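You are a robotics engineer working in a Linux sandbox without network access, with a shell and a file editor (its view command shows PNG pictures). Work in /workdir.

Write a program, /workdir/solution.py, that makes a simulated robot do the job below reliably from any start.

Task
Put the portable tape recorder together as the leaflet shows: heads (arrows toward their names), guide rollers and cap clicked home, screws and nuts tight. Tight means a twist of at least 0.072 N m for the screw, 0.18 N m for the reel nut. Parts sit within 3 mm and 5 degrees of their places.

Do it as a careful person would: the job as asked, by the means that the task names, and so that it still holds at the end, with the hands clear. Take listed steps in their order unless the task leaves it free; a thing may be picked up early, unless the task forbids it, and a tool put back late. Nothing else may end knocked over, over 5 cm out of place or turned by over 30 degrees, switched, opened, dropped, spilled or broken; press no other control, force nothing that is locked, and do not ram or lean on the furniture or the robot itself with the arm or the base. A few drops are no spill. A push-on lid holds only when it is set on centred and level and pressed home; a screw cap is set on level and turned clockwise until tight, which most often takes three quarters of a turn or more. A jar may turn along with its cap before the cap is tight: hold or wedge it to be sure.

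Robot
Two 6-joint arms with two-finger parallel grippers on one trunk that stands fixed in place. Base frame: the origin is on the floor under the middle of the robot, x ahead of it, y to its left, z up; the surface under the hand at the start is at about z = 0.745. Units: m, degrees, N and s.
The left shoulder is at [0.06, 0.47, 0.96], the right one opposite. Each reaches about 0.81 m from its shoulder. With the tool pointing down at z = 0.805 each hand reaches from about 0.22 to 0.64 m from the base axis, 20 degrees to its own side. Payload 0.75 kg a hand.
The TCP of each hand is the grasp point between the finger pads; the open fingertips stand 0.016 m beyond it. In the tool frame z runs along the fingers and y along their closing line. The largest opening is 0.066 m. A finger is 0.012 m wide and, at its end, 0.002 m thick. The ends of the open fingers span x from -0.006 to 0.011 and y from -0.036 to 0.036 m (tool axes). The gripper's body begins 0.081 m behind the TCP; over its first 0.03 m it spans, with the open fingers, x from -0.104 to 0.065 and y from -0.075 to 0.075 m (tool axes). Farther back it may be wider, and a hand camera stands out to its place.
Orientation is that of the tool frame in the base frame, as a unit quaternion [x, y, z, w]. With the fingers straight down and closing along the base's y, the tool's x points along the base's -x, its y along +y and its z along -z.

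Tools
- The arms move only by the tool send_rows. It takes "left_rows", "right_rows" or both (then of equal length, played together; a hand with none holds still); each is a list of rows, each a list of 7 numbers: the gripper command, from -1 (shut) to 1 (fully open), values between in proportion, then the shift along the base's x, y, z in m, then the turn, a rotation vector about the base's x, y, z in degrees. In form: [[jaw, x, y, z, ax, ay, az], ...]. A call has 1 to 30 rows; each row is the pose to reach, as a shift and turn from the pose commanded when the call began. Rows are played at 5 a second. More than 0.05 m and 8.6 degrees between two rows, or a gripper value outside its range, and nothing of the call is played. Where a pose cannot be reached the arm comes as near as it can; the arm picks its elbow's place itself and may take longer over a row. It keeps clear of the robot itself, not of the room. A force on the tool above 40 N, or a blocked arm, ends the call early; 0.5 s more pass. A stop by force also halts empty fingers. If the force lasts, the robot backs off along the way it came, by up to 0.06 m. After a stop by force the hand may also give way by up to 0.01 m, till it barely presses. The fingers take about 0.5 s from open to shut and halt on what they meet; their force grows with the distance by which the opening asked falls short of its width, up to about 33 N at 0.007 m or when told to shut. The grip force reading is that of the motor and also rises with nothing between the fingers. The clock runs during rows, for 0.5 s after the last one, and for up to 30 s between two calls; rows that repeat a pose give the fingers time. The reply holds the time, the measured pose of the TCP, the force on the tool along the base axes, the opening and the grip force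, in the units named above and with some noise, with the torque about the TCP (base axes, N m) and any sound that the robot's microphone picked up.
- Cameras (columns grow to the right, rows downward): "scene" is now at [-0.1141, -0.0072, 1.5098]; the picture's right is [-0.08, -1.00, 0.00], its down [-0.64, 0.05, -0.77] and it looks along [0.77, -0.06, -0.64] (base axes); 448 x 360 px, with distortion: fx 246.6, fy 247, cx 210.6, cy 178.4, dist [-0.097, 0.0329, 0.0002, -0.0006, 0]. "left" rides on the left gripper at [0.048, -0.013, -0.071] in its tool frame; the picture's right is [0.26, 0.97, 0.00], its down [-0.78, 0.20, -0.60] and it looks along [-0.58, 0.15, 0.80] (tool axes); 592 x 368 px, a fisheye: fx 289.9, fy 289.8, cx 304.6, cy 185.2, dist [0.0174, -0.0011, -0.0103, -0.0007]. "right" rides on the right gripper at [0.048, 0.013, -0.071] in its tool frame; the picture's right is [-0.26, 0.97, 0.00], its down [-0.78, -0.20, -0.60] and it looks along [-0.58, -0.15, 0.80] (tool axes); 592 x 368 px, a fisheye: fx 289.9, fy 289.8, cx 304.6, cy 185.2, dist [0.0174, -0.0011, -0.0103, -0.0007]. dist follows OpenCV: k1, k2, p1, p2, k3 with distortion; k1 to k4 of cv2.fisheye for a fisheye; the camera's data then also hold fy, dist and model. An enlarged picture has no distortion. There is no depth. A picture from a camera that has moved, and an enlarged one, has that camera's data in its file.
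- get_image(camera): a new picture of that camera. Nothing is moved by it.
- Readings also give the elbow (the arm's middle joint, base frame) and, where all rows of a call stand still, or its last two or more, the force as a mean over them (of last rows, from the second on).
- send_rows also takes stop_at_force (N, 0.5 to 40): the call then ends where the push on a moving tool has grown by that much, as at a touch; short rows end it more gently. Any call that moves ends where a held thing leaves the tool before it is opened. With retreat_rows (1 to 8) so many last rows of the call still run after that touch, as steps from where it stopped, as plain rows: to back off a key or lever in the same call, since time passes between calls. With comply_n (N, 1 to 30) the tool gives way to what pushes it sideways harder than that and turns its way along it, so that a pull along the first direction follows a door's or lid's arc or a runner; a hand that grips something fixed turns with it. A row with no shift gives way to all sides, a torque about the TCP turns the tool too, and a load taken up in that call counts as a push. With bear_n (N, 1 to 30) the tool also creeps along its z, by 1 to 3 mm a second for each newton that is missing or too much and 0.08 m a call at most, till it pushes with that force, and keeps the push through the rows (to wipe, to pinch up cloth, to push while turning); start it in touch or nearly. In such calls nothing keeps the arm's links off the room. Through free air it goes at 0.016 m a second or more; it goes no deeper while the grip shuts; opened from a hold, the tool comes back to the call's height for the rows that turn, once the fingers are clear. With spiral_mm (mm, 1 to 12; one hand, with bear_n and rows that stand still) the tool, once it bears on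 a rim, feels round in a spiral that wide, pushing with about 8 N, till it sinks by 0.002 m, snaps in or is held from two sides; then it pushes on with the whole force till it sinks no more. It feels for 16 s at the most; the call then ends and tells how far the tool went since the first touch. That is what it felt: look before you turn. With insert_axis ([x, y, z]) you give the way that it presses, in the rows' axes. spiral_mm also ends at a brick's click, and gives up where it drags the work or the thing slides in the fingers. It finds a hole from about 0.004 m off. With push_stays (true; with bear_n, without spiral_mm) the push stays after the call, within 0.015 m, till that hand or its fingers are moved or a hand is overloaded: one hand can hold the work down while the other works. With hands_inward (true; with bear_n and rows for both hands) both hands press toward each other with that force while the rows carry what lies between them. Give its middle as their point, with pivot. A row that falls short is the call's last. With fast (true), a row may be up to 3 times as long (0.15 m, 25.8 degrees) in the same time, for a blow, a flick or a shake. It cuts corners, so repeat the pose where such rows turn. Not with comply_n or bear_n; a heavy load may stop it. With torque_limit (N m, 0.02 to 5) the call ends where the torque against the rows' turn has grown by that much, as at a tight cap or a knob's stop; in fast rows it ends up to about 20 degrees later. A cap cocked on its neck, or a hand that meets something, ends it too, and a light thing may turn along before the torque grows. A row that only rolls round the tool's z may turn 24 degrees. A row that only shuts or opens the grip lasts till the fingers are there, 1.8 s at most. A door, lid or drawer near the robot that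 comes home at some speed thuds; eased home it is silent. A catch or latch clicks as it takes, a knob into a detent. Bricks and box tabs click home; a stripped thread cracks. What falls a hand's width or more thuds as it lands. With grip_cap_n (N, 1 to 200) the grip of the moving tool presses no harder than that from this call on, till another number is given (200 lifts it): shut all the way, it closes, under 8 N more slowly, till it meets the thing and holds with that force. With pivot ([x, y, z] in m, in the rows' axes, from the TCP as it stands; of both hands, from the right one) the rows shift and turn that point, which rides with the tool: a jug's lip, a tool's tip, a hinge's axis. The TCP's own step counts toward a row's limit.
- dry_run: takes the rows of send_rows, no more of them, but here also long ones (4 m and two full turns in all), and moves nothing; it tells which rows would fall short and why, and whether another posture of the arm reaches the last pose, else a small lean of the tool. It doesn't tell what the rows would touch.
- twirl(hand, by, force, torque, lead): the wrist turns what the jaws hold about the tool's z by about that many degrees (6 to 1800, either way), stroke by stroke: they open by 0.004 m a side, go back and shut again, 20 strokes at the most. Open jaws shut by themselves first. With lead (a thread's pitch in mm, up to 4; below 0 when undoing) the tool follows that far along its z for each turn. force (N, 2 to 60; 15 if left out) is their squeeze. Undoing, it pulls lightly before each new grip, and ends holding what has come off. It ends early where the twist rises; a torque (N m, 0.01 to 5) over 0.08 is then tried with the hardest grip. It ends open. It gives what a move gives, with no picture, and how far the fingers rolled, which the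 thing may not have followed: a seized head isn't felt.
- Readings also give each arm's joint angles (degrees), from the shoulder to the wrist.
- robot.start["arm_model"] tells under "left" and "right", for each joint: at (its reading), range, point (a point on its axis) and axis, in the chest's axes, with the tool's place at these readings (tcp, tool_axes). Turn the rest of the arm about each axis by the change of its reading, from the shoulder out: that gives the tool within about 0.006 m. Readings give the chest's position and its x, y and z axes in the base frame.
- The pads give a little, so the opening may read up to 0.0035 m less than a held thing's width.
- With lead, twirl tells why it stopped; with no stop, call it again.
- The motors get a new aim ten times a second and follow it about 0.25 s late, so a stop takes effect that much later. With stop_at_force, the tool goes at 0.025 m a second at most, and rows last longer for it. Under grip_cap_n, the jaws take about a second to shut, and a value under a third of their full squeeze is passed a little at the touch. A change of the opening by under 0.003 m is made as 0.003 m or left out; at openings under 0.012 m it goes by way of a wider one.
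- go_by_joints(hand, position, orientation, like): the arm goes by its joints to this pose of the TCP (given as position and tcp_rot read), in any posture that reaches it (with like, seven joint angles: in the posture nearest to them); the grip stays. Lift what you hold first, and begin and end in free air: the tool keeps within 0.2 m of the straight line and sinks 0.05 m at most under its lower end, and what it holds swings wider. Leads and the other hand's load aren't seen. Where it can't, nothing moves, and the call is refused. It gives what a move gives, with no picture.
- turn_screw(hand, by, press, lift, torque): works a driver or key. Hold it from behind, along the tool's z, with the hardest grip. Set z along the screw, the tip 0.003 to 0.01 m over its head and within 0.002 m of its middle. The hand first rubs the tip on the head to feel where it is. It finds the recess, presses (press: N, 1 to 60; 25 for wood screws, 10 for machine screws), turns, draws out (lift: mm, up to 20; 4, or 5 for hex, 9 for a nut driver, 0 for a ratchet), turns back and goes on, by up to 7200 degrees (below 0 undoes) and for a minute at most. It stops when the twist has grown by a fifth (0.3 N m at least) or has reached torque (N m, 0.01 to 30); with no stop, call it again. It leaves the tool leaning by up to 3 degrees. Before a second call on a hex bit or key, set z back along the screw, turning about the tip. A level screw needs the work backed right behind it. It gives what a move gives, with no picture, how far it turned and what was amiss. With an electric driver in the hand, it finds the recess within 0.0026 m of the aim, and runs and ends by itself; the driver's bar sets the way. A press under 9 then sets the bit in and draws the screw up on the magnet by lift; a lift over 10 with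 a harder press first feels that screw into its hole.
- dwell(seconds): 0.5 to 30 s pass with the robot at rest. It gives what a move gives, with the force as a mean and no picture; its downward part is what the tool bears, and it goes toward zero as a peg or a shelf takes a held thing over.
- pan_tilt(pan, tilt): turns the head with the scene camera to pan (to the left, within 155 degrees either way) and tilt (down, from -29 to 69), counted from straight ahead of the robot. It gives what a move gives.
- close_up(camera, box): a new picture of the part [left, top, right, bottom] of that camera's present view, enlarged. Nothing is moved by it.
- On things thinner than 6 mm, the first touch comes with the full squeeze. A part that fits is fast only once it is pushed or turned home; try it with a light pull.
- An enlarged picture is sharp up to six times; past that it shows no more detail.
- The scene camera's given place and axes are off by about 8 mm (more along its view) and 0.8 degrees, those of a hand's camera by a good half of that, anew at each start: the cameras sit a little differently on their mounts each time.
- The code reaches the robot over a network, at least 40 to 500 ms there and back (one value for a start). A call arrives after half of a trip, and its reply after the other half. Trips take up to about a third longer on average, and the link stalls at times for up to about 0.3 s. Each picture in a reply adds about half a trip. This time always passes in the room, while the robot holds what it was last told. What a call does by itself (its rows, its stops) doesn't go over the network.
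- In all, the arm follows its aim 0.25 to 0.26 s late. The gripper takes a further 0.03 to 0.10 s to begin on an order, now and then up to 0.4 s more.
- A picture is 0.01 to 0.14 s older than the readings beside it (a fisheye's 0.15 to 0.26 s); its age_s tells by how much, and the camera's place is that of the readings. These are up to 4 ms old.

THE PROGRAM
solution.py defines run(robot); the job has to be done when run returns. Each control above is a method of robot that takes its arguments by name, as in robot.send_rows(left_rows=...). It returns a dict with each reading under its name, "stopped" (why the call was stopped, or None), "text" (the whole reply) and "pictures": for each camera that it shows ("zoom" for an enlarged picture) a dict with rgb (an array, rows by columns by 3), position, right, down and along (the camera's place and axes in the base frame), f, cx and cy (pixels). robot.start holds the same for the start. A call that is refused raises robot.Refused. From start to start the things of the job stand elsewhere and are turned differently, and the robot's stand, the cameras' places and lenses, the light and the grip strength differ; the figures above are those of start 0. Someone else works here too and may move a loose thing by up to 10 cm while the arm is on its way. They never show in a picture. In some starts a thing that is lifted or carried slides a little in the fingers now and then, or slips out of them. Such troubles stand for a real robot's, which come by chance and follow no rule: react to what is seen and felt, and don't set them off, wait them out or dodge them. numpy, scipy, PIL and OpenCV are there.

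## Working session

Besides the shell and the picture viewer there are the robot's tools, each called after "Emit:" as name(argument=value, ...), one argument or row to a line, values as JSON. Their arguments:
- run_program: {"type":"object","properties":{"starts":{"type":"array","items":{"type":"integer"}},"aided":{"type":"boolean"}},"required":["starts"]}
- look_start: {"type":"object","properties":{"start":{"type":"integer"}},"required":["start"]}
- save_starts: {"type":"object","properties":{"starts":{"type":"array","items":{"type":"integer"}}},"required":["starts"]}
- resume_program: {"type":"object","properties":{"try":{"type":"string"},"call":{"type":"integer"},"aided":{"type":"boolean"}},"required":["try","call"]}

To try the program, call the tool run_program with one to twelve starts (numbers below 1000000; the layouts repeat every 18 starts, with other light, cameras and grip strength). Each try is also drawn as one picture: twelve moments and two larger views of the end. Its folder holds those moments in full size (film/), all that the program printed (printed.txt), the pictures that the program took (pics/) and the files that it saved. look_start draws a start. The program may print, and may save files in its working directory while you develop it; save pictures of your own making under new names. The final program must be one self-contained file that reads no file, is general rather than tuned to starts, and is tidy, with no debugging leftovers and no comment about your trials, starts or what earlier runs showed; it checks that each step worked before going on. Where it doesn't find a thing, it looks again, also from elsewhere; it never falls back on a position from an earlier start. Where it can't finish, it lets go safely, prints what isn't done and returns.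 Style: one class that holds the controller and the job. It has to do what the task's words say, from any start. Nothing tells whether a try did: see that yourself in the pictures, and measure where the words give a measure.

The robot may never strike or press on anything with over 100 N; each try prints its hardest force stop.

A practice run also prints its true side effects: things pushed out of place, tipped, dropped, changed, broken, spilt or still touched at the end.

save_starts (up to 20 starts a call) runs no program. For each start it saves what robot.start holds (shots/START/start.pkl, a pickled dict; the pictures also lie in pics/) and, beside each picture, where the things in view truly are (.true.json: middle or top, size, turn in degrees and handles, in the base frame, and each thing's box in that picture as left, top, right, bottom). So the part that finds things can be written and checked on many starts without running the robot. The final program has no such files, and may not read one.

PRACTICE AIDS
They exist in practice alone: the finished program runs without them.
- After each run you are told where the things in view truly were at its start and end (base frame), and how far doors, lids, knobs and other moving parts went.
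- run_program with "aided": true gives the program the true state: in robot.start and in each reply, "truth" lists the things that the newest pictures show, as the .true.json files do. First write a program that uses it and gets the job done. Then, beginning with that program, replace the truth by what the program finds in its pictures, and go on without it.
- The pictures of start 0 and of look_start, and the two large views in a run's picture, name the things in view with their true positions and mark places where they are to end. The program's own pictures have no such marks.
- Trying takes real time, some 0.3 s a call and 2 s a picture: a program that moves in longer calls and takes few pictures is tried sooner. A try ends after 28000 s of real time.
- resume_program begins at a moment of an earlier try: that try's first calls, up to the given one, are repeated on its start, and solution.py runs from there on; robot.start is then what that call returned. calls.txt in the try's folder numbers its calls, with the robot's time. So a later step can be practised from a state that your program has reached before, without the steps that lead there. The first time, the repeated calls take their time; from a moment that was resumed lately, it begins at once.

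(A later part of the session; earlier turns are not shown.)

```bash
cd /workdir/dev; cat src/b_shapes.py
```

```text
# ---------------------------------------------------------------- shapes
# A shape is a list of pieces. A piece has edges to look for (rows of two ends, the normals of the two faces that meet
# there, and whether the edge is sharp), or it is a convex lump that hides things, or a painted patch.

def piece(points, edges=np.zeros((0, 13)), planes=None, paint=None, facing=None):
    return [SimpleNamespace(points=points, edges=edges, planes=planes, paint=paint, facing=facing)]


def disc(radius, x=0, y=0, corners=24):
    angle = np.arange(corners) * 2 * np.pi / corners
    return np.c_[x + radius * np.cos(angle), y + radius * np.sin(angle)]


def oblong(x0, x1, y0, y1):
    return np.array([[x0, y0], [x1, y0], [x1, y1], [x0, y1]], float)


def level(outline, z):
    return np.c_[outline, np.full(len(outline), float(z))] * MM


def lump(points, paint=None):
    return piece(points, planes=np.unique(ConvexHull(points).equations.round(6), axis=0), paint=paint)


def core(radius, z0, z1, paint=None, x=0, y=0):
    """The inside of a turned body: it hides and is painted, but has no edges of its own."""
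    ring = disc(radius - 0.1, x, y, 32 if radius > 20 else 16)
    return lump(np.vstack([level(ring, z0), level(ring, z1)]), paint)


def mark(outline, z, paint=None):
    """A closed line on a face that looks up."""
    ring = level(outline, z)
    up = np.tile((0., 0., 1.), (len(ring), 1))
    return piece(ring, np.c_[ring, np.roll(ring, -1, 0), up, up, up[:, 2]], paint=paint, facing=up[0])


def loft(low, high, paint=None, rims=(True, True), creases=True):
    """The convex body between two level rings of corners that run anticlockwise."""
    next_low, next_high, one = np.roll(low, -1, 0), np.roll(high, -1, 0), np.ones((len(low), 1))
    side = unit(np.cross(next_low - low, high - low))
    before = np.roll(side, 1, 0)
    edges = [np.c_[low, high, side, before, creases & ((side * before).sum(1) < 0.8)]]
    if rims[0]:
        edges.append(np.c_[low, next_low, side, one * (0, 0, -1), one * creases])
    if rims[1]:
        edges.append(np.c_[high, next_high, side, one * (0, 0, 1), one * creases])
    body = lump(np.vstack([low, high]), paint)
    body[0].edges = np.vstack(edges)
    return body


def prism(outline, z0, z1, paint=None, **options):
    return loft(level(outline, z0), level(outline, z1), paint, **options)


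def lathe(profile, x=0, y=0):
    """The edges of a turned surface. Its profile (radius, z) has the material on its left; its ends are not edges."""
    profile = np.array(profile, float)
    corners = int(np.clip(12 * np.sqrt(profile[:, 0].max()), 20, 96))
    angle, one = (np.arange(corners) + 0.5) * 2 * np.pi / corners, np.ones((corners, 1))
    steps = unit(np.diff(profile, axis=0))
    faces = [np.c_[dz * np.cos(angle), dz * np.sin(angle), -dr * one] for dr, dz in steps]
    rings = [level(disc(radius, x, y, corners), z) for radius, z in profile]
    edges = [np.c_[rings[i], np.roll(rings[i], -1, 0), faces[i - 1], faces[i], one] for i in range(1, len(steps))]
    edges += [np.c_[rings[i], rings[i + 1], faces[i], np.roll(faces[i], 1, 0), 0 * one]
              for i in range(len(steps)) if steps[i, 1] > 0.1]
    return piece(np.vstack(rings), np.vstack(edges))


def placed(shape, pose):
    axes, moved = pose[:3, :3], []
    for old in shape:
        edges, planes = old.edges, old.planes
        edges = np.c_[carry(pose, edges[:, :3]), carry(pose, edges[:, 3:6]),
                      edges[:, 6:9] @ axes.T, edges[:, 9:12] @ axes.T, edges[:, 12]]
        if planes is not None:
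            normals = planes[:, :3] @ axes.T
            planes = np.c_[normals, planes[:, 3] - normals @ pose[:3, 3]]
        moved += piece(carry(pose, old.points), edges, planes, old.paint, None if old.facing is None else axes @ old.facing)
    return moved


def lumps(shape):
    return [each for each in shape if each.planes is not None]


def corners_of(shape):
    return np.vstack([each.points for each in lumps(shape)])


def barrel(radius, z0, z1):
    return [(0, z0), (radius - 0.8, z0), (radius, z0 + 0.8), (radius, z1 - 0.8), (radius - 0.8, z1)]


def bore(radius, top):
    return [(radius + 0.8, top), (radius, top - 0.8), (radius, top - 5)]


def pin(radius, z0, z1, x, y):
    return (lathe([(radius, z0), (radius, z1 - 1), (radius - 1, z1), (0, z1)], x, y)
            + core(radius, z0, z1 - 0.9, None, x, y))


def head_shape(paint):
    half = np.array([(1.5, -8.8), (4, -8.5), (6.4, -7.6), (8.3, -6), (9, -3.3), (9, 8.8)])
    plan = np.r_[half, half[::-1] * (-1, 1)]
    body = prism(plan, 0.5, 18.4, paint) + mark(0.94 * plan, 19) + prism(oblong(-2, 2, -9.2, -8), 5.5, 13.5)
    peg = lathe([(0, -7.8), (2, -7.8), (4, -5.9), (3.8, 0)]) + core(3.87, -6.2, 0, "white") + core(2, -7.7, -6, "white")
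    return body + peg + mark([(0, -7.1), (5.2, 2), (-5.2, 2)], 19.2, "red")


def cover_shape():
    holes = mark(disc(3.15, -64), 34) + mark(disc(3.15, 64), 34)
    walls = prism(oblong(-75, -72, -16.5, 16.5), 0, 34, "dark") + prism(oblong(72, 75, -16.5, 16.5), 0, 34, "dark")
    for wall in walls:
        wall.edges = wall.edges[np.minimum(wall.edges[:, 2], wall.edges[:, 5]) < 30 * MM]
    top = prism(oblong(-75, 75, -16.5, 16.5), 31, 34, "slate", rims=(False, True))
    back = prism(oblong(-75, 75, 14, 16.5), 0, 31, "dark", rims=(True, False))
    return top + walls + back + holes


def reel_shape():
    shape = lathe([(9, 11)] + bore(4.3, 11)) + core(63.5, 9.8, 10.1, "steel") + core(22, 0.1, 10)
    for z in (1.3, 11):
        shape += lathe([(55, z - 1.3), (63.5, z - 1.3), (63.5, z), (55, z)])
    outer, inner = np.radians(np.linspace(15.75, 104.25, 12)), np.radians(np.linspace(91.5, 28.5, 8))
    window = mark(np.r_[np.c_[np.cos(outer), np.sin(outer)] * 55, np.c_[np.cos(inner), np.sin(inner)] * 21.2], 11, "gap")
    return shape + [each for angle in (0, 120, 240) for each in placed(window, turn("z", angle))]


def guide_shape():
    profile = barrel(12.5, 0, 18)
    profile[3:3] = [(12.5, 2.1), (10.4, 2.8), (10.4, 15.2), (12.5, 15.9)]
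    return (lathe(profile + bore(3.2, 18))
            + core(12.5, 0.9, 2, "white") + core(10.4, 1, 17, "white") + core(12.5, 16, 17.1, "white"))


def screw_shape():
    return (lathe([(0, 0), (1.65, 0), (2.5, 0.85), (2.5, 15), (4.5, 15), (4.5, 19.5), (4, 20), (0, 20)])
            + core(2.5, 0.3, 15, "steel") + core(4.5, 15, 19.6, "steel"))


def pinch_roller_shape():
    return (lathe(barrel(14, 2, 14) + [(8.3, 14), (7.5, 13.2)]) + lathe(barrel(7.5, 13, 16)[2:] + bore(3.3, 16))
            + core(14, 2.5, 13.3, "dark") + core(7.5, 0, 15.1) + mark(disc(7.5), 15.2, "gold") + mark(disc(3.3), 15.2, "dark"))


def recorder_shape():
    """In the recorder's frame: the middle of the deck, x to the right and y to the back."""
    shape = mark(oblong(-148, 148, -103, 103), 0, "deck")
    shape += lump(np.vstack([level(oblong(-150, 150, -105, 105), z) for z in (-69.5, -2.5)]
                            + [level(oblong(-148, 148, -103, 103), 0)]), "dark")
    shape += lump(np.vstack([level(oblong(-50, 115, -117, -105), z) for z in (-46, -22)]))
    shape += prism(oblong(-89, 53, -73, -47), 0, 8, "dark")
    for side in (-1, 1):
        shape += lathe([(3.9, 0), (3.9, 23.5), (0, 23.5)], 72 * side, 42) + core(3.9, 0, 23.4, None, 72 * side, 42)
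        shape += pin(2.6, 23.5, 36.5, 72 * side, 42) + pin(2.92, 0, 17.3, 126 * side, -50)
        shape += mark(disc(2.87, 140.4 * side, 95), 0) + mark(disc(2.87, 140.4 * side, -95), 0)
    shape += pin(2.92, 0, 22, 85, -57) + pin(2.92, 0, 24, 85, -81)
    for x in (-52, -18, 16):
        shape += mark(disc(4.07, x, -60), 8)
    for x in (-82, 46):
        shape += lathe([(6.5, 8), (6.5, 30.7), (0, 30.7)], x, -60) + core(6.5, 8, 30.6, None, x, -60)
        shape += mark(disc(2.45, x, -60), 30.7)
    shape += lump(np.vstack([level(oblong(-70, 34, -93, -81), z) for z in (-1, 0.05)]))
    for x0, x1 in ((-69, -35), (-35, -1.4), (-1.4, 33)):
        shape += mark(oblong(x0, x1, -91.6, -82.1), 0)
    return shape


def finger_rings(gap, side, z, margin=0.0, shutting=0):
    """A finger's cross-section (mm) at a height z of the tool frame; its tip is at z = 16."""
    back = 16 - z
    inner, outer = max(gap - shutting, 0) / 2 + 0.094 * back - margin, gap / 2 + 1.57 + 0.443 * back + margin
    return oblong(-2.08 - 0.358 * back - margin, 7.9 + 0.19 * back + margin, *sorted((side * inner, side * outer)))


def fingers_shape(gap, length=38, margin=0.0):
    return [each for side in (-1, 1) for each in loft(
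        level(finger_rings(gap, side, 16 - length, margin), 16 - length),
        level(finger_rings(gap, side, 16, margin), 16 + margin), rims=(False, True), creases=False)]


def hand_points(gap):
    """Points all over the hand in the tool frame, as it shuts by 10 mm: those near the fingertips, and the rest."""
    def rim(ring, z, count):
        return np.vstack([level(np.linspace(a, b, count, endpoint=False), z) for a, b in zip(ring, np.roll(ring, -1, 0))])

    tips = [rim(finger_rings(gap, side, z, shutting=10), z, 2 + (z < 10)) for side in (-1, 1) for z in (16, 12, 8, 3, -3, -10)]
    rest = [rim(finger_rings(gap, side, z, shutting=10), z, 3) for side in (-1, 1) for z in (-20, -32, -44, -56)]
    rest += [rim(oblong(-20, 20, -75, 75), z, 8) for z in (-81, -100)]
    rest += [rim(oblong(46, 65, -22, 22), z, 3) for z in (-73, -92)]
    rest += [rim(oblong(x - 10, x, -22, 22), z, 3) for x, z in ((-95, -96), (-75, -104), (-55, -113), (-104, -117))]
    rest += [rim(oblong(-32, 32, -32, 32), z, 2) for z in (-130, -170, -210)]
    return np.vstack(tips), np.vstack(rest)


# ---------------------------------------------------------------- parts
# A part's frame lies on its axis, with z up as it is fitted. The fingers take it across `width` at the height `grip`
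# and may reach `room` past that. It leads with its end at `lead`, and is the same after a turn by `period`.

def kind(shape, width=0, grip=0, room=6, bite=9, period=10, lead=0, rests=((0, 0),), perches=(), usual=1, sides=(0,),
         offset=0, scale=None):
    corners = corners_of(shape)
    middle = np.array([0, 0, (corners[:, 2].min() + corners[:, 2].max()) / 2])

    def lying(tilt, side):
        pose = turn("y", tilt) @ turn("z", side) @ frame(origin=-middle)
        return frame(origin=(0, 0, -carry(pose, corners)[:, 2].min())) @ pose

    radius = np.linalg.norm(corners - middle, axis=1).max()
    holds = np.array([turn("z", side) @ shift(0, offset, grip) @ turn("z", flip) for side in sides for flip in (0, 180)])
    return SimpleNamespace(shape=shape, width=width, room=room, bite=bite, period=period, lead=lead, holds=holds,
                           rests=[lying(*each) for each in rests], perches=[lying(*each) for each in perches], usual=usual,
                           middle=middle, radius=radius, scale=scale or radius / MM)


UPRIGHT, LYING, INVERTED = (0, 0), (90, 0), (180, 0)
HEAD = dict(width=18, grip=8.5, room=7, bite=2, period=360, lead=-8, rests=(LYING, (90, 180), (90, -90), INVERTED),
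            perches=((90, 90), (116, 0), (116, 180)), usual=2, sides=(0, 90))
KINDS = {
    "erase head": kind(head_shape("dark"), **HEAD),
    "record head": kind(head_shape("silver"), **HEAD),
    "playback head": kind(head_shape("gold"), **HEAD),
    "head cover": kind(cover_shape(), 33, 32, period=360, scale=35),
    "screw": kind(screw_shape(), 9, 17.5, 4.2, rests=((81, 0),), perches=(INVERTED,), scale=7),
    "capstan sleeve": kind(lathe(barrel(7, 0, 20) + bore(3.3, 20)) + core(7, 0.5, 19.1, "gold")
                           + mark(disc(3.3), 19.2, "dark"), 14, 14, perches=(LYING,)),
    "pinch roller": kind(pinch_roller_shape(), 28, 11, 4, perches=(LYING,)),
    "roller cap": kind(lathe(barrel(9, 0, 12) + [(0, 12)]) + core(9, 0.5, 11.3, "blue"), 18, 8, perches=(LYING, INVERTED)),
    "guide roller": kind(guide_shape(), 25, 14, 7, perches=(LYING,)),
    "reel table": kind(lathe(barrel(27, 0, 14) + bore(4.3, 14)) + core(27, 0.5, 13.1, "dark"), 54, 9, 7),
    "empty reel": kind(reel_shape(), 8.5, 9, 7, period=120, sides=(-30, -50, -10), offset=59.25),
    "reel nut": kind(lathe([(0, 5), (13.1, 5), (13.1, 15)] + bore(3.3, 15)) + core(13.1, 5, 14.8, "red")
                     + core(7, 0, 5, "red"), 26.5, 10.5, 7, perches=(LYING, INVERTED)),
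}
CLUTTER = {
    "block": kind(prism(oblong(-100, 100, -18, 18), 0, 10, "gold"), period=180, scale=35),
    "screwdriver": kind(placed(lathe([(3, -115), (3, -10), (12, -10), (16, 50), (15, 85), (0, 90)]) + core(3, -115, -10, "steel")
                               + core(14, -10, 15, "red") + core(16, 15, 75, "dark") + core(15, 75, 90, "red"), turn("y", 90)),
                        period=360, scale=30),
}
THINGS = {**KINDS, **CLUTTER}
RECORDER = kind(recorder_shape(), period=360, scale=120)
DECK_TOP = [each for outline in (np.r_[oblong(-148, 148, -80, 80), oblong(-125, 125, 0, 103)], oblong(-130, -73, -101, -79),
                                 oblong(37, 130, -101, -79)) for each in lump(np.vstack([level(outline, z) for z in (-1, 0)]))]
COVER_TOP = lump(np.vstack([level(oblong(-74, 74, -15.5, 15.5), z) for z in (33, 34)]))
PIN_PAIRS = [(72, 42, 16), (126, -50, 13)]


def seat(name, x, y, z, mouth, rest=0, task="set", pitch=0, through=None):
    """A part's place in the recorder's frame, the height at which it meets its pin or hole, and how far above its
    place it stops until it is pressed or screwed home."""
    return SimpleNamespace(name=name, pose=shift(x, y, z), clear=mouth - z - KINDS[name].lead, rest=rest, task=task, pitch=pitch,
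                           through=through)


LEAFLET = [
    [seat(name, x, -60, 8, 8, 6.5, "click") for name, x in (("erase head", -52), ("record head", -18), ("playback head", 16))],
    [seat("head cover", -18, -60, 0, 31)],
    [seat("screw", x, -60, 19, 34, 5, "screw", 0.8, "head cover") for x in (-82, 46)],
    [seat("capstan sleeve", 85, -57, 0, 22), seat("pinch roller", 85, -81, 0, 24), seat("roller cap", 85, -81, 16, 24, 4, "click")],
    [seat("guide roller", x, -50, 0, 17.3, 5, "click") for x in (-126, 126)],
    [seat("reel table", x, 42, 0, 36.5) for x in (-72, 72)],
    [seat("empty reel", x, 42, 14, 36.5) for x in (-72, 72)],
    [seat("reel nut", x, 42, 25, 36.5, 5.5, "screw", 1) for x in (-72, 72)],
]
SEATS = [each for step in LEAFLET for each in step]

# How far (mm) above its place the fingers stop following a part down its thread, and the twist (N m) that shows it tight.
THREADS = {"screw": (1.8, 0.075), "reel nut": (0, 0.2)}
```

```bash
cd /workdir/dev; cat src/c_vision.py
```

```text
# ---------------------------------------------------------------- fitting shapes to edges
# A view is a pinhole picture with the camera's pose, and with screens: shapes in the world that hide things from it.

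def make_view(picture, pose, screens=()):
    return SimpleNamespace(rgb=picture["rgb"], f=picture["f"], centre=np.array([picture["cx"], picture["cy"]]),
                           size=np.array(picture["rgb"].shape[1::-1]), pose=pose, screens=list(screens), maps={})


def camera_pose(picture):
    u, _, v = np.linalg.svd(np.array([picture["right"], picture["down"], picture["along"]], float).T)
    return frame(u @ v, picture["position"])


def project(view, points):
    """Pixels of points in the camera's frame."""
    return points[..., :2] / np.maximum(points[..., 2:], 1e-3) * view.f + view.centre


def pixels(view, points):
    """Pixels of points in the world."""
    return project(view, carry(inv(view.pose), points))


def ground(view, pixel, height):
    """Where the rays through pixels meet a level plane."""
    flat = (np.asarray(pixel, float) - view.centre) / view.f
    ray = np.concatenate([flat, np.ones_like(flat[..., :1])], -1) @ view.pose[:3, :3].T
    return view.pose[:3, 3] + ray * (height - view.pose[2, 3]) / np.minimum(ray[..., 2:], -1e-3)


def hidden(points, eye, shape):
    gone, rays = np.zeros(len(points), bool), points - eye
    length = np.linalg.norm(rays, axis=1)
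    for body in lumps(shape):
        middle = body.points.mean(0)
        miss = (middle - eye) @ (middle - eye) - (rays @ (middle - eye) / length) ** 2
        near = np.flatnonzero(~gone & (miss < ((body.points - middle) ** 2).sum(1).max()))
        if len(near):
            rate = rays[near] @ body.planes[:, :3].T
            share = -(body.planes[:, 3] + 1.5e-4 + body.planes[:, :3] @ eye) / np.where(abs(rate) < 1e-12, 1e-12, rate)
            gone[near] = np.where(rate < 0, share, 0).max(1) < np.where(rate >= 0, share, 1).min(1).clip(max=1)
    return gone


def outline(view, shape, pose, step=5, most=500):
    """Evenly spaced points on a shape's visible edges and their directions, in the shape's frame."""
    edges, local = np.vstack([each.edges for each in shape]), inv(view.pose) @ pose
    eye = inv(local)[:3, 3]
    first, second = (((eye - edges[:, :3]) * edges[:, i:i + 3]).sum(1) > 0 for i in (6, 9))
    edges = edges[np.where(edges[:, 12] > 0, first | second, first != second)]
    run = edges[:, 3:6] - edges[:, :3]
    cuts = np.ceil(np.linalg.norm(run, axis=1) / (4 * MM)).astype(int).clip(1)
    edge = np.repeat(np.arange(len(edges)), cuts)
    run = (run / cuts[:, None])[edge]
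    start = edges[edge, :3] + run * (np.arange(len(edge)) - np.repeat(np.cumsum(cuts) - cuts, cuts))[:, None]
    ends = carry(local, start), carry(local, start + run)
    a, b = (project(view, end) for end in ends)
    shown = (np.minimum(ends[0][:, 2], ends[1][:, 2]) > 0.015) & (abs(a + b - view.size) < view.size + 40).all(1)
    length = np.linalg.norm(b - a, axis=1) * shown
    total = np.cumsum(length)
    if length.sum() < step:
        return np.zeros((0, 3)), np.zeros((0, 3))
    step = max(step, total[-1] / most)
    marks = np.arange(step / 2, total[-1], step)
    at = np.searchsorted(total, marks)
    points = start[at] + run[at] * (1 - (total[at] - marks) / length[at])[:, None]
    seen = (abs(2 * project(view, carry(local, points)) - view.size) < view.size - 8).all(1)
    seen[seen] = ~hidden(points[seen], eye, shape)
    seen[seen] = ~hidden(carry(pose, points[seen]), view.pose[:3, 3], view.screens)
    return points[seen], unit(run[at][seen])


def tones(view):
    if "tones" not in view.maps:
        view.maps["tones"] = cv2.GaussianBlur(np.sqrt(view.rgb.astype(np.float32) + 6) * 12, (0, 0), 0.8)
    return view.maps["tones"]


def across(view, local, points, directions):
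    """The pixels of edge points and the edges' normals in the picture."""
    spots = project(view, carry(local, points))
    along = unit(project(view, carry(local, points + 1e-4 * directions)) - spots)
    return spots, np.c_[-along[:, 1], along[:, 0]]


def slopes(view, local, points, normals):
    """How far (px) each point moves along its normal for a step of the shape."""
    seen = carry(local, points)
    gain = np.c_[normals, -(normals * seen[:, :2]).sum(1) / seen[:, 2]] * (view.f / seen[:, 2:]) @ local[:3, :3]
    return np.c_[gain, np.cross(points, gain)]


def probe(view, spots, normals, reach):
    """The strongest edges along each normal: their offsets (px) and strengths (0 to 1)."""
    steps, along, profiles = np.arange(-reach - 2, reach + 3, dtype=np.float32), normals[:, ::-1] * (1, -1), []
    for aside in (-2, 0, 2):
        grid = ((spots + aside * along)[:, None] + steps[:, None] * normals[:, None]).astype(np.float32)
        profiles.append(cv2.remap(tones(view), grid, None, cv2.INTER_LINEAR, borderMode=cv2.BORDER_REPLICATE))
    mean = sum(profiles) / 3
    rise = np.sqrt(((mean[:, 2:] - mean[:, :-2]) ** 2).mean(2)) / 2
    skew = np.sqrt(((profiles[2] - profiles[0])[:, 2:-2] ** 2).mean(2)) / 4
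    before, here, after = rise[:, :-2], rise[:, 1:-1], rise[:, 2:]
    offsets = steps[2:-2] + (0.5 * (before - after) / np.minimum(before - 2 * here + after, -1e-6)).clip(-1, 1)
    strength = np.maximum(here - 1.5 * skew - 0.4, 0) * ((here > before) & (here >= after))
    best = np.argsort(-strength, 1)[:, :6]
    return np.take_along_axis(offsets, best, 1), np.take_along_axis(strength / (strength + 2), best, 1)


def rivals(spots, normals):
    """For each edge point, the nearest point of a parallel edge on either side: its index, its offset (px) along the
    normal, and whether its own normal runs the same way (1) or not (-1)."""
    along, alike = normals[:, ::-1] * (1, -1), normals @ normals.T
    ahead, aside = (axis @ spots.T - (axis * spots).sum(1)[:, None] for axis in (normals, along))
    abreast = (abs(aside) < 2.1) & (abs(alike) > 0.9) & ~np.eye(len(spots), dtype=bool)
    gaps = np.stack([np.where(abreast & (side * ahead > 0), ahead, side * 1e3) for side in (-1, 1)])
    index = abs(gaps).argmin(2)
    return index, np.take_along_axis(gaps, index[..., None], 2)[..., 0], np.sign(alike[np.arange(len(spots)), index])


def refine(view, shape, pose, prior, trust, reaches):
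    """Pulls a shape's edges onto the picture's, each of which counts only for the nearest of them. The score is the share
    that the picture bears out; either edge of a bevel will do for both."""
    for reach in reaches:
        points, directions = outline(view, shape, pose, 4)
        if len(points) < 8:
            return SimpleNamespace(pose=pose, score=0.0, information=np.zeros((6, 6)), points=0)
        local = inv(view.pose) @ pose
        spots, normals = across(view, local, points, directions)
        offsets, strength = probe(view, spots, normals, reach)
        gain, step, home = slopes(view, local, points, normals), np.zeros(6), apart(pose, prior)
        rows, (rival, gap, sense) = np.arange(len(points)), rivals(spots, normals)

        def claims():
            moves = gain @ step
            miss = offsets - moves[:, None]
            return miss, strength * (abs(miss) <= abs(offsets - (gap + sense * moves[rival])[..., None])).all(0)

        for blur in np.geomspace(reach * 0.6, max(reach * 0.15, 0.8), 7):
            miss, own = claims()
            likely = own * np.exp(-0.5 * (miss / blur) ** 2)
            best = likely.argmax(1)
            weight = likely[rows, best] / (likely[rows, best] + 0.15) / max(blur, 1.5) ** 2 / 2
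            information = gain.T @ (gain * weight[:, None])
            step = step + np.linalg.solve(information + trust, gain.T @ (weight * miss[rows, best]) + trust @ (home - step))
        pose = nudged(pose, step)
    miss, own = claims()
    support = (np.minimum(own / 0.4, 1) * np.exp(-0.5 * (miss / 1.3) ** 2)).max(1)
    bevel = (np.linalg.norm(np.cross(points[rival] - points, directions), axis=2) < 1.5 * MM) & (abs(gap) < 9)
    score = np.maximum(support, (support[rival] * bevel).max(0)).mean()
    return SimpleNamespace(pose=pose, score=score, information=information, points=len(points))


def edge_distances(view):
    """For eight directions, each half-size pixel's distance (px) from the nearest edge of that direction."""
    if "distances" not in view.maps:
        small = cv2.resize(tones(view), None, fx=0.5, fy=0.5, interpolation=cv2.INTER_AREA)
        gx, gy = cv2.Sobel(small, cv2.CV_32F, 1, 0), cv2.Sobel(small, cv2.CV_32F, 0, 1)
        channel = (gx * gx + gy * gy).argmax(2)[..., None]
        gx, gy = (np.take_along_axis(g, channel, 2)[..., 0] for g in (gx, gy))
        edges = cv2.Canny((gx * 4).astype(np.int16), (gy * 4).astype(np.int16), 45, 90, L2gradient=True) > 0
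        sector = np.arctan2(gy, gx) * 8 / np.pi
        view.maps["distances"] = 2 * np.stack([
            cv2.distanceTransform(np.uint8(~edges | (abs(wrapped(sector - k, 8)) > 0.9)), cv2.DIST_L2, 3).clip(max=999)
            for k in range(8)])
    return view.maps["distances"]


def seek(view, shape, pose, covariance, keep):
    """A few likely poses around a guess, by a random search that matches the directions of edges."""
    points, directions = outline(view, shape, pose, 4, 160)
    if len(points) < 8:
        return []
    local, distances, chance = inv(view.pose) @ pose, edge_distances(view), np.random.default_rng(0)
    spots, normals = across(view, local, points, directions)
    sector = np.round(np.arctan2(normals[:, 1], normals[:, 0]) * 8 / np.pi).astype(int) % 8
    root = np.linalg.cholesky(covariance + 1e-14 * np.eye(6))
    gain = np.vstack([slopes(view, local, points, np.tile(axis, (len(points), 1))) @ root for axis in np.eye(2)])
    sway, modes = np.linalg.eigh(gain.T @ gain / len(points))
    root, sway = root @ modes, np.sqrt(np.maximum(sway, 1e-9))

    def misfit(draws, cap):
        steps = draws @ root.T
        axes = local[:3, :3] @ Rotation.from_rotvec(steps[:, 3:]).as_matrix()
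        moved = points.astype(np.float32) @ axes.transpose(0, 2, 1).astype(np.float32)
        cell = ((project(view, moved + carry(local, steps[:, None, :3])) + 0.5) / 2).astype(np.int32)
        inside = cell.clip(0, (distances.shape[2] - 1, distances.shape[1] - 1))
        miss = np.minimum(distances[sector, inside[..., 1], inside[..., 0]] / cap, 1)
        return np.where((cell == inside).all(2), miss, 0.8).mean(1) + 0.004 * (draws ** 2).sum(1)

    cap = np.clip(sway.max() / 2, 3, max(0.3 * np.sqrt(spots.var(0).sum()), 4))
    draws = chance.standard_normal((1000 * keep, 6)) * np.where(sway > 0.7 * cap, 1.3, 0.4)
    for count in (24, 10, keep):
        best = []
        for draw in draws[np.argsort(misfit(draws, cap))[:400]]:
            if len(best) < count and all(np.linalg.norm((draw - other) * sway) > 0.7 * cap for other in best):
                best.append(draw)
        jog = chance.standard_normal((60 * len(best), 6)) * np.minimum(0.3 * cap / sway, 0.7)
        jog[::60] = 0
        draws, cap = np.repeat(best, 60, 0) + jog, max(0.6 * cap, 3)
    return [nudged(pose, root @ draw) for draw in best]


def fit(view, shape, guess, covariance, keep=4):
    """The pose of a shape near a guess whose uncertainty is given in the shape's own frame."""
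    trust = np.linalg.inv(covariance + 1e-12 * np.eye(6))
    starts = [guess] + (seek(view, shape, guess, covariance, keep) if keep else [])
    trials = [refine(view, shape, start, guess, trust, (9, 4)) for start in starts]
    steps = [apart(guess, trial.pose) for trial in trials]
    best = np.argmax([trial.score - 0.004 * step @ trust @ step for trial, step in zip(trials, steps)])
    return refine(view, shape, trials[best].pose, guess, trust, (4, 3))


# ---------------------------------------------------------------- finding things by their colours

def sigmoid(x):
    return 0.5 + 0.5 * np.tanh(x / 2)


def opened(mask, size):
    """A mask without its parts that are narrower than so many pixels."""
    return cv2.morphologyEx(np.uint8(mask), cv2.MORPH_OPEN, np.ones((size, size), np.uint8)) > 0


def tints(view):
    """Each pixel's lightness, redness and blueness, on a log scale."""
    logs = np.log(cv2.GaussianBlur(view.rgb.astype(np.float32), (0, 0), 1) + 6)
    return np.dstack([logs.mean(2), logs[..., 0] - logs[..., 1], logs[..., 2] - logs[..., 1]])


def mat_tint(view):
    """The tint of the green mat, which all other colours are measured against; None if too little of it shows."""
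    tint = tints(view)[::4, ::4].reshape(-1, 3)
    green = (tint[:, 1] < -0.02) & (tint[:, 2] < 0.08) & (tint[:, 1] + tint[:, 2] < -0.15) & (tint[:, 0] > 3.7)
    return np.median(tint[green], 0) if green.mean() > 0.1 else None


def silhouette(view, shape, margin=0):
    """The pixels that a shape in the world covers."""
    mask = np.zeros(view.size[::-1], np.uint8)
    for body in lumps(shape):
        points = carry(inv(view.pose), body.points)
        if points[:, 2].max() > 0.01:
            points[:, 2] = points[:, 2].clip(0.01)
            cv2.fillConvexPoly(mask, cv2.convexHull(np.int32(project(view, points))), 1)
    return cv2.dilate(mask, np.ones((2 * margin + 1,) * 2, np.uint8)) > 0


def deep_shadows(tint):
    """The drift of the mat's tint in shadows that are wide and deep. They join the lit mat without a sharp edge."""
    small = cv2.resize(tint, None, fx=1 / 4, fy=1 / 4, interpolation=cv2.INTER_AREA)
    light, red, blue = np.moveaxis(small, 2, 0)
    steps, cast = cv2.morphologyEx(cv2.medianBlur(small, 3), cv2.MORPH_GRADIENT, np.ones((3, 3), np.uint8)), np.hypot(red, blue)
    smooth = opened((steps < (0.45, 0.2, 0.25)).all(2) & (red + blue < 0.1) & (cast < 0.07 + 0.5 * np.maximum(-light, 0)), 3)
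    labels = cv2.connectedComponents(np.uint8(smooth), connectivity=4)[1]
    mat = smooth & (np.bincount(labels.ravel(), (cast < 0.07).ravel()) > 0.4 * np.bincount(labels.ravel()))[labels]
    deep = np.uint8(opened(mat & (cast > 0.12) & (light < -0.5), 5))
    around = cv2.GaussianBlur(np.float32(cv2.dilate(deep, np.ones((21, 21), np.uint8))), (0, 0), 2)[..., None]
    field = cv2.GaussianBlur(np.dstack([small * mat[..., None], mat]).astype(np.float32), (0, 0), 3)
    return cv2.resize(around * field[..., :3] / (field[..., 3:] + 1e-3), tint.shape[1::-1])


def sharp_spots(light):
    """The pixels on and closely between sharp edges, which shadows do not have."""
    bend = abs(cv2.GaussianBlur(light, (0, 0), 0.6) - cv2.GaussianBlur(light, (0, 0), 2))
    return cv2.morphologyEx(np.uint8(bend > 0.022), cv2.MORPH_CLOSE, cv2.getStructuringElement(cv2.MORPH_ELLIPSE, (13, 13))) > 0


def add_paints(view, mat, ledge=None, slender=False):
    """Gives the view a map (0 to 200) of how well each pixel agrees with each paint, and a mask of what is not bare
    ground. The ground is the mat and, where a mask of it is given, a ledge; slender things show on that by their edges."""
    tint = tints(view) - mat.astype(np.float32)
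    near = np.float32((np.hypot(tint[..., 1], tint[..., 2]) < 0.07) & (abs(tint[..., 0]) < 0.6))[..., None]
    small = cv2.GaussianBlur(cv2.resize(np.dstack([tint * near, near]), None, fx=1 / 8, fy=1 / 8, interpolation=cv2.INTER_AREA), (0, 0), 6)
    tint -= cv2.resize(small[..., :3] / (small[..., 3:] + 0.03), tuple(view.size))
    tint -= deep_shadows(tint)
    light, red, blue = np.moveaxis(tint, 2, 0)
    green = np.exp(-(np.hypot(red, blue) / 0.08) ** 2)
    bare = np.minimum(green, sigmoid((0.35 - light) / 0.08) * sigmoid((light + 1.1) / 0.1))
    if ledge is not None and ledge.any():
        away = (tint[ledge] - np.median(tint[ledge], 0)) / (0.2, 0.06, 0.06)
        bare[ledge] = green[ledge] = ~sharp_spots(light)[ledge] if slender else np.exp(-(away ** 2).sum(1))
    rough = sigmoid((cv2.GaussianBlur(abs(light - cv2.GaussianBlur(light, (0, 0), 2)), (0, 0), 1.5) - 0.05) / 0.01)
    grey = np.exp(-(np.hypot(red - 0.15, blue - 0.17) / 0.22) ** 4) * (1 - bare)
    dim, bright = sigmoid((-0.3 - light) / 0.12), sigmoid((light - 0.3) / 0.1)
    yellow = sigmoid((red - blue - 0.3) / 0.06) * sigmoid((-blue - 0.4 * red + 0.05) / 0.06)
    mirror = np.maximum(0.15 + 0.5 * (1 - bare), 0.7 * rough)
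    glare = sigmoid((view.rgb[..., 1].astype(np.float32) - 225) / 8)
    paints = {
        "ground": green, "gap": np.maximum(green, 0.5), "white": grey * (0.5 - 0.3 * dim + 0.5 * bright), "deck": grey * (1 - dim),
        "dark": np.maximum(grey * (0.45 + 0.55 * dim) * (1 - 0.7 * bright), 0.6 * dim * green),
        "steel": np.maximum(grey, mirror), "silver": np.maximum(grey * (1 - 0.5 * dim), mirror + 0.15 * green),
        "gold": np.maximum.reduce([yellow, 0.5 * grey * bright, 0.9 * glare]), "red": sigmoid((red - 0.45) / 0.07) * (1 - yellow),
        "blue": sigmoid((blue - red - 0.45) / 0.08), "slate": np.exp(-(np.hypot(red - 0.09, blue - 0.19) / 0.11) ** 4)}
    view.paints = {name: np.uint8(200 * paint) for name, paint in paints.items()}
    view.stuff = cv2.GaussianBlur(bare * (1 - 0.8 * rough), (0, 0), 1.2) < 0.45
    view.lit_mat, view.light, view.white = (green > 0.5) & (light > -0.6), np.float16(light), grey * bright > 0.5


def blank(view, mask):
    """Takes pixels that are accounted for out of the search."""
    view.stuff = cv2.morphologyEx(np.uint8(view.stuff & ~mask), cv2.MORPH_OPEN, cv2.getStructuringElement(cv2.MORPH_ELLIPSE, (5, 5))) > 0
    for name, paint in view.paints.items():
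        paint[mask] = 140 if name == "ground" else 70


def stencils(view, shape, pose, corner, zoom, size):
    """The masks of a shape's paints in a patch of the picture, and of the bare ground around it."""
    local, names, labels = inv(view.pose) @ pose, ["ground"], np.zeros((size, size), np.uint8)
    eye = inv(local)[:3, 3]
    bodies = sorted(lumps(shape), key=lambda body: -np.linalg.norm(body.points.mean(0) - eye))
    patches = [each for each in shape if each.facing is not None and each.facing @ (eye - each.points[0]) > 0]
    on_top = [body for body in bodies if patches and body.points[:, 2].min() >= patches[0].points[0, 2] - 1e-6]
    for each in bodies + patches + on_top:
        if each.paint:
            names += [each.paint] * (each.paint not in names)
            spots = np.int32((project(view, carry(local, each.points)) - corner) * zoom * 16)
            cv2.fillPoly(labels, [cv2.convexHull(spots) if each.facing is None else spots], names.index(each.paint), shift=4)
    masks = {name: labels == i for i, name in enumerate(names)}
    masks["ground"] &= cv2.dilate(labels, cv2.getStructuringElement(cv2.MORPH_ELLIPSE, (7, 7))) > 0
    weights = {name: mask.sum() ** 0.7 for name, mask in masks.items() if mask.any()}
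    total = sum(weights.values())
    return {name: np.float32(masks[name] * (weight / total / masks[name].sum())) for name, weight in weights.items()}


def match(view, thing, poses, reach):
    """Slides each of some poses with one middle over the level within reach (m): the best colour score and pose of each."""
    middle = carry(poses[0], thing.middle)
    depth = carry(inv(view.pose), middle)[2]
    zoom = min(18 * depth / (view.f * thing.radius) * max(1, thing.radius / 0.04) ** 0.5, 1)
    half = int(1.35 * thing.radius * view.f / depth * zoom) + 5
    slide = int(np.ceil(reach * view.f / depth * zoom))
    corner, side = pixels(view, middle) - half / zoom, 2 * (half + slide) + 1
    warp = np.c_[zoom * np.eye(2), slide - zoom * corner]
    spectra, found, size = {}, [], (fft.next_fast_len(side, True),) * 2
    for pose in poses:
        total = np.zeros((size[0], size[1] // 2 + 1), np.complex64)
        for name, stencil in stencils(view, thing.shape, pose, corner, zoom, 2 * half + 1).items():
            if name not in spectra:
                spectra[name] = fft.rfft2(np.float32(cv2.warpAffine(view.paints[name], warp, (side, side), borderValue=60)) / 200 + 1e-4, size)
            total += spectra[name] * fft.rfft2(stencil, size).conj()
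        _, best, _, at = cv2.minMaxLoc(fft.irfft2(total, size)[:2 * slide + 1, :2 * slide + 1].copy())
        there = ground(view, pixels(view, middle) + (np.array(at) - slide) / zoom, middle[2])
        found.append((best, frame(origin=there - middle) @ pose))
    return found


def find(view, thing, rests, place, reach, doubt, keep=0, expected=None):
    """The best account of a thing in one of some rests within reach of a place; doubt is in mm and degrees."""
    found, results = [], []
    for index, rest in enumerate(rests):
        round_view = thing.period < 90 and abs(rest[2, 2]) > 0.9
        yaws = [0] if round_view else np.arange(0, 360 if thing.period < 90 else thing.period, 15 if thing.radius < 0.07 else 6)
        odd = 0.05 * (index >= thing.usual if expected is None else expected[2, :3] @ rest[2, :3] < 0.97) * (thing.period > 90)
        odd += 0.05 * any(rest is perch for perch in thing.perches)
        found += [(score - odd, odd, pose) for score, pose in match(view, thing, frame(origin=place) @ turn("z", yaws) @ rest, reach)]
    found.sort(key=lambda each: -each[0])
    for score, odd, pose in found:
        if results and (score < max(found[0][0] - 0.15, 0.45) or len(results) > 13):
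            break
        if all(np.linalg.norm(apart(pose, other.pose)[3:]) > 0.2 for other in results):
            middle = frame(origin=carry(pose, thing.middle))
            result = fit(view, thing.shape, pose, seen_from(inv(pose) @ middle, spread(*doubt)), keep)
            result.colour = match(view, thing, [result.pose], 0)[0][0] - odd
            results.append(result)
    points = max(np.mean([result.points for result in results]), 1)
    return max(results, key=lambda result: result.colour + 0.8 * (result.score - 0.5) * (result.points / points if thing.radius > 0.05 else 1))


def candidates(view, thing, height, count):
    """Places on a level where a thing's main paint shows: so many that stand out, and each lone blob of a fit size."""
    main = max(lumps(thing.shape), key=lambda body: bool(body.paint) * np.ptp(body.points, axis=0).sum()).paint
    paint = np.float32(view.paints["deck" if thing is RECORDER else main] * view.stuff) / 200
    size = thing.scale * MM * view.f / np.linalg.norm(ground(view, view.size / 2, height) - view.pose[:3, 3])
    zoom = min(6 / size, 1)
    inside, around = (cv2.resize(each, None, fx=zoom, fy=zoom, interpolation=cv2.INTER_AREA) for each in (paint, np.float32(view.stuff)))
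    contrast = cv2.GaussianBlur(inside, (0, 0), 0.6 * size * zoom) - 0.8 * cv2.GaussianBlur(around, (0, 0), 1.5 * size * zoom)
    _, blobs, stats, middles = cv2.connectedComponentsWithStats(np.uint8(view.stuff))
    areas, painted = stats[:, cv2.CC_STAT_AREA], np.bincount(blobs.ravel(), paint.ravel())
    spots = list(middles[(areas > 0.5 * size ** 2) & (areas < 9 * size ** 2) & (painted > 0.2 * areas)])
    for _ in range(count):
        _, peak, _, at = cv2.minMaxLoc(contrast)
        cv2.circle(contrast, at, int(1.5 * size * zoom), 0, -1)
        if peak > 0.03 and all(np.linalg.norm(spot - np.array(at) / zoom) > 0.6 * size for spot in spots):
            spots.append((np.array(at) + 0.5) / zoom)
    return [np.r_[ground(view, spot, height + thing.rests[0][2, 3] + 5 * MM)[:2], height] for spot in spots]


def stitch(tiles, f=1200):
    """One picture from enlargements that a resting camera took."""
    corners = np.array([(np.array([(0, 0), tile["rgb"].shape[1::-1]]) - (tile["cx"], tile["cy"])) * f / tile["f"] for tile in tiles])
    low, size = corners[:, 0].min(0), np.ptp(corners, axis=(0, 1)).astype(int)
    total = np.zeros((size[1], size[0], 4), np.float32)
    for tile, corner in zip(tiles, corners[:, 0]):
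        weight = np.minimum.outer(*(np.minimum(np.arange(n), np.arange(n)[::-1]) for n in tile["rgb"].shape[:2]))
        weight = weight.clip(0.01, 20)[..., None]
        layer = np.dstack([tile["rgb"] * weight, weight]).astype(np.float32)
        total += cv2.warpAffine(layer, np.c_[np.eye(2) * f / tile["f"], corner - low], tuple(size))
    return dict(tiles[0], rgb=np.uint8(total[..., :3] / total[..., 3:].clip(1e-6)), f=f, cx=-low[0], cy=-low[1])


def table_mask(view):
    """The pixels of the table top, with what lies on it. Things may cut off small patches of its mat from the rest."""
    bare = np.uint8(opened(view.lit_mat, 9))
    _, labels, stats, middles = cv2.connectedComponentsWithStats(bare)
    shares = stats[1:, cv2.CC_STAT_AREA] / stats[1:, cv2.CC_STAT_AREA].max()
    corner = ground(view, cv2.findNonZero(np.uint8(np.isin(labels, 1 + np.flatnonzero(shares > 0.1))))[::20, 0], TABLE).min(0)
    within = (ground(view, middles[1:], TABLE) > corner)[:, :2].all(1)
    large = cv2.findNonZero(np.uint8(np.isin(labels, 1 + np.flatnonzero(within & (shares > 0.004)))))[:, 0]
    spots = np.int32(np.vstack([large, pixels(view, corner + (6 * MM, 0, 0))]))
    hull = cv2.fillConvexPoly(np.zeros_like(bare), cv2.convexHull(spots), 1)
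    return cv2.erode(hull, np.ones((7, 7), np.uint8)) > 0


def overhead(view, mask):
    """A mask of pixels on the table's level as a mask of the cells of a relief."""
    square = np.float32([(200, 500), (600, 500), (600, 1000), (200, 1000)])
    spots = pixels(view, np.c_[square * MM + MAP_CORNER, np.full(4, TABLE)])
    return cv2.warpPerspective(np.uint8(mask), cv2.getPerspectiveTransform(np.float32(spots), square[:, ::-1].copy()), MAP_SIZE[::-1]) > 0


def floor_of(view, table):
    """The relief of what is left in a view when all known things are blanked, and the mask of its bare cells."""
    floor = np.full(MAP_SIZE, TABLE, np.float32)
    for mask, least, height in ((view.light > -0.25, 7, 0.02), (view.white, 35, 0.2)):
        floor[opened(overhead(view, view.stuff & mask), least)] = TABLE + height
    mat = overhead(view, table)
    beside = cv2.distanceTransform(np.uint8(~mat), cv2.DIST_L2, 3) * (np.arange(MAP_SIZE[1]) < mat.any(0).argmax() + 20)
    for distance, height in SIDE_TABLE:
        floor[beside > distance] = height
    trunk = floor[:int((TRUNK_FRONT - MAP_CORNER[0]) / MM)]
    np.maximum(trunk, TRUNK_TOP, out=trunk)
    return floor, mat & (floor < TABLE + MM)


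def closed_side(view, pose):
    """How strongly a view tells that the cover lies as its pose says (above 0) or the other way round (below 0).
    Its closed side darkens downward; its open side is darker, and darkest at the top."""
    eye = carry(inv(pose), view.pose[:3, 3])
    side = np.c_[np.linspace(-55, 55, 40), np.full(40, 16.5 * np.sign(eye[1]))]
    points = carry(pose, np.vstack([level(side, z) for z in (27, 22, 10, 5)]))
    spots = pixels(view, points)
    shown = (~hidden(points, view.pose[:3, 3], view.screens) & (abs(2 * spots - view.size) < view.size).all(1)).reshape(4, -1).all(0)
    if shown.sum() < 12 or abs(eye[1]) - 16.5 * MM < 0.15 * eye[2]:
        return 0
    light = cv2.remap(np.float32(view.light), np.float32(spots).reshape(4, -1, 2), None, cv2.INTER_LINEAR)
    upper, lower = np.median(light[:2, shown]), np.median(light[2:, shown])
    return np.sign(eye[1]) * (upper - lower + 0.15 * upper + 0.15)


def wrong_shade(view, name, pose):
    """How surely (0 to 1) a head is too light to be the black one, or too dark to be the silver one."""
    sense = {"erase head": 1, "record head": -1}.get(name)
    body = silhouette(view, placed(THINGS[name].shape[:1], pose))
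    return sigmoid(sense * (np.percentile(np.float32(view.light[body]), 25) + 0.68) / 0.12) if sense and body.any() else 0


def find_recorder(view):
    places = candidates(view, RECORDER, TABLE, 3)
    found = [find(view, RECORDER, RECORDER.rests, place, 0.12, (8, 2), 4) for place in places]
    return max(found, key=lambda result: result.colour + result.score, default=None)


def find_things(view, wanted, height, refuted=()):
    """The likeliest poses for a list of kinds' names. Large things and clear cases are settled first, and blanked."""
    things, missing, taken, tried = THINGS, list(wanted), [], {}
    large = sorted((name for name in things if things[name].radius > 0.025), key=lambda name: -things[name].radius)
    small = sorted(set(things) - set(large), key=lambda name: (things[name].period, name))
    rounds = [([name], 1.25) for name in large] + [(large, 0.95)] + [([name], 1.27) for name in small] + [(small, 1.1), (small, 0.85)]
    for names, least in rounds:
        options, thorough = [], least < 1
        _, blobs, stats, _ = cv2.connectedComponentsWithStats(np.uint8(view.stuff))
        for name in (name for name in names if name in missing):
            thing = things[name]
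            for place in candidates(view, thing, height, missing.count(name) + 3 * thorough):
                key = (name, thorough, *(place / 0.003).round())
                if key not in tried:
                    rests = thing.rests + thing.perches if thorough else thing.rests[:thing.usual]
                    tried[key] = find(view, thing, rests, place, 0.8 * thing.radius, ((2, 2, 1), (0.4, 0.4, 6)))
                result = tried[key]
                mask = silhouette(view, placed(lumps(thing.shape), result.pose), 3)
                labels, counts = np.unique(blobs[mask & view.stuff], return_counts=True)
                share = counts.sum() / max(stats[labels, cv2.CC_STAT_AREA].sum(), 1)
                doubted = sum(other == name and np.linalg.norm(spot - result.pose[:3, 3]) < thing.radius for other, spot in refuted)
                result.merit = result.colour + 0.4 * result.score + 0.3 * share - 0.15 * doubted
                result.merit -= 0.3 * wrong_shade(view, name, result.pose)
                options += [(name, result, mask)] * int(result.merit > least)
        for name, result, mask in sorted(options, key=lambda option: -option[1].merit):
            if name in missing and view.stuff[mask].mean() > 0.3:
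                missing.remove(name)
                taken.append((name, result))
                view.stuff &= ~silhouette(view, placed(lumps(things[name].shape), result.pose), 11 if name in large else 5)
                blank(view, mask)
    return taken
```

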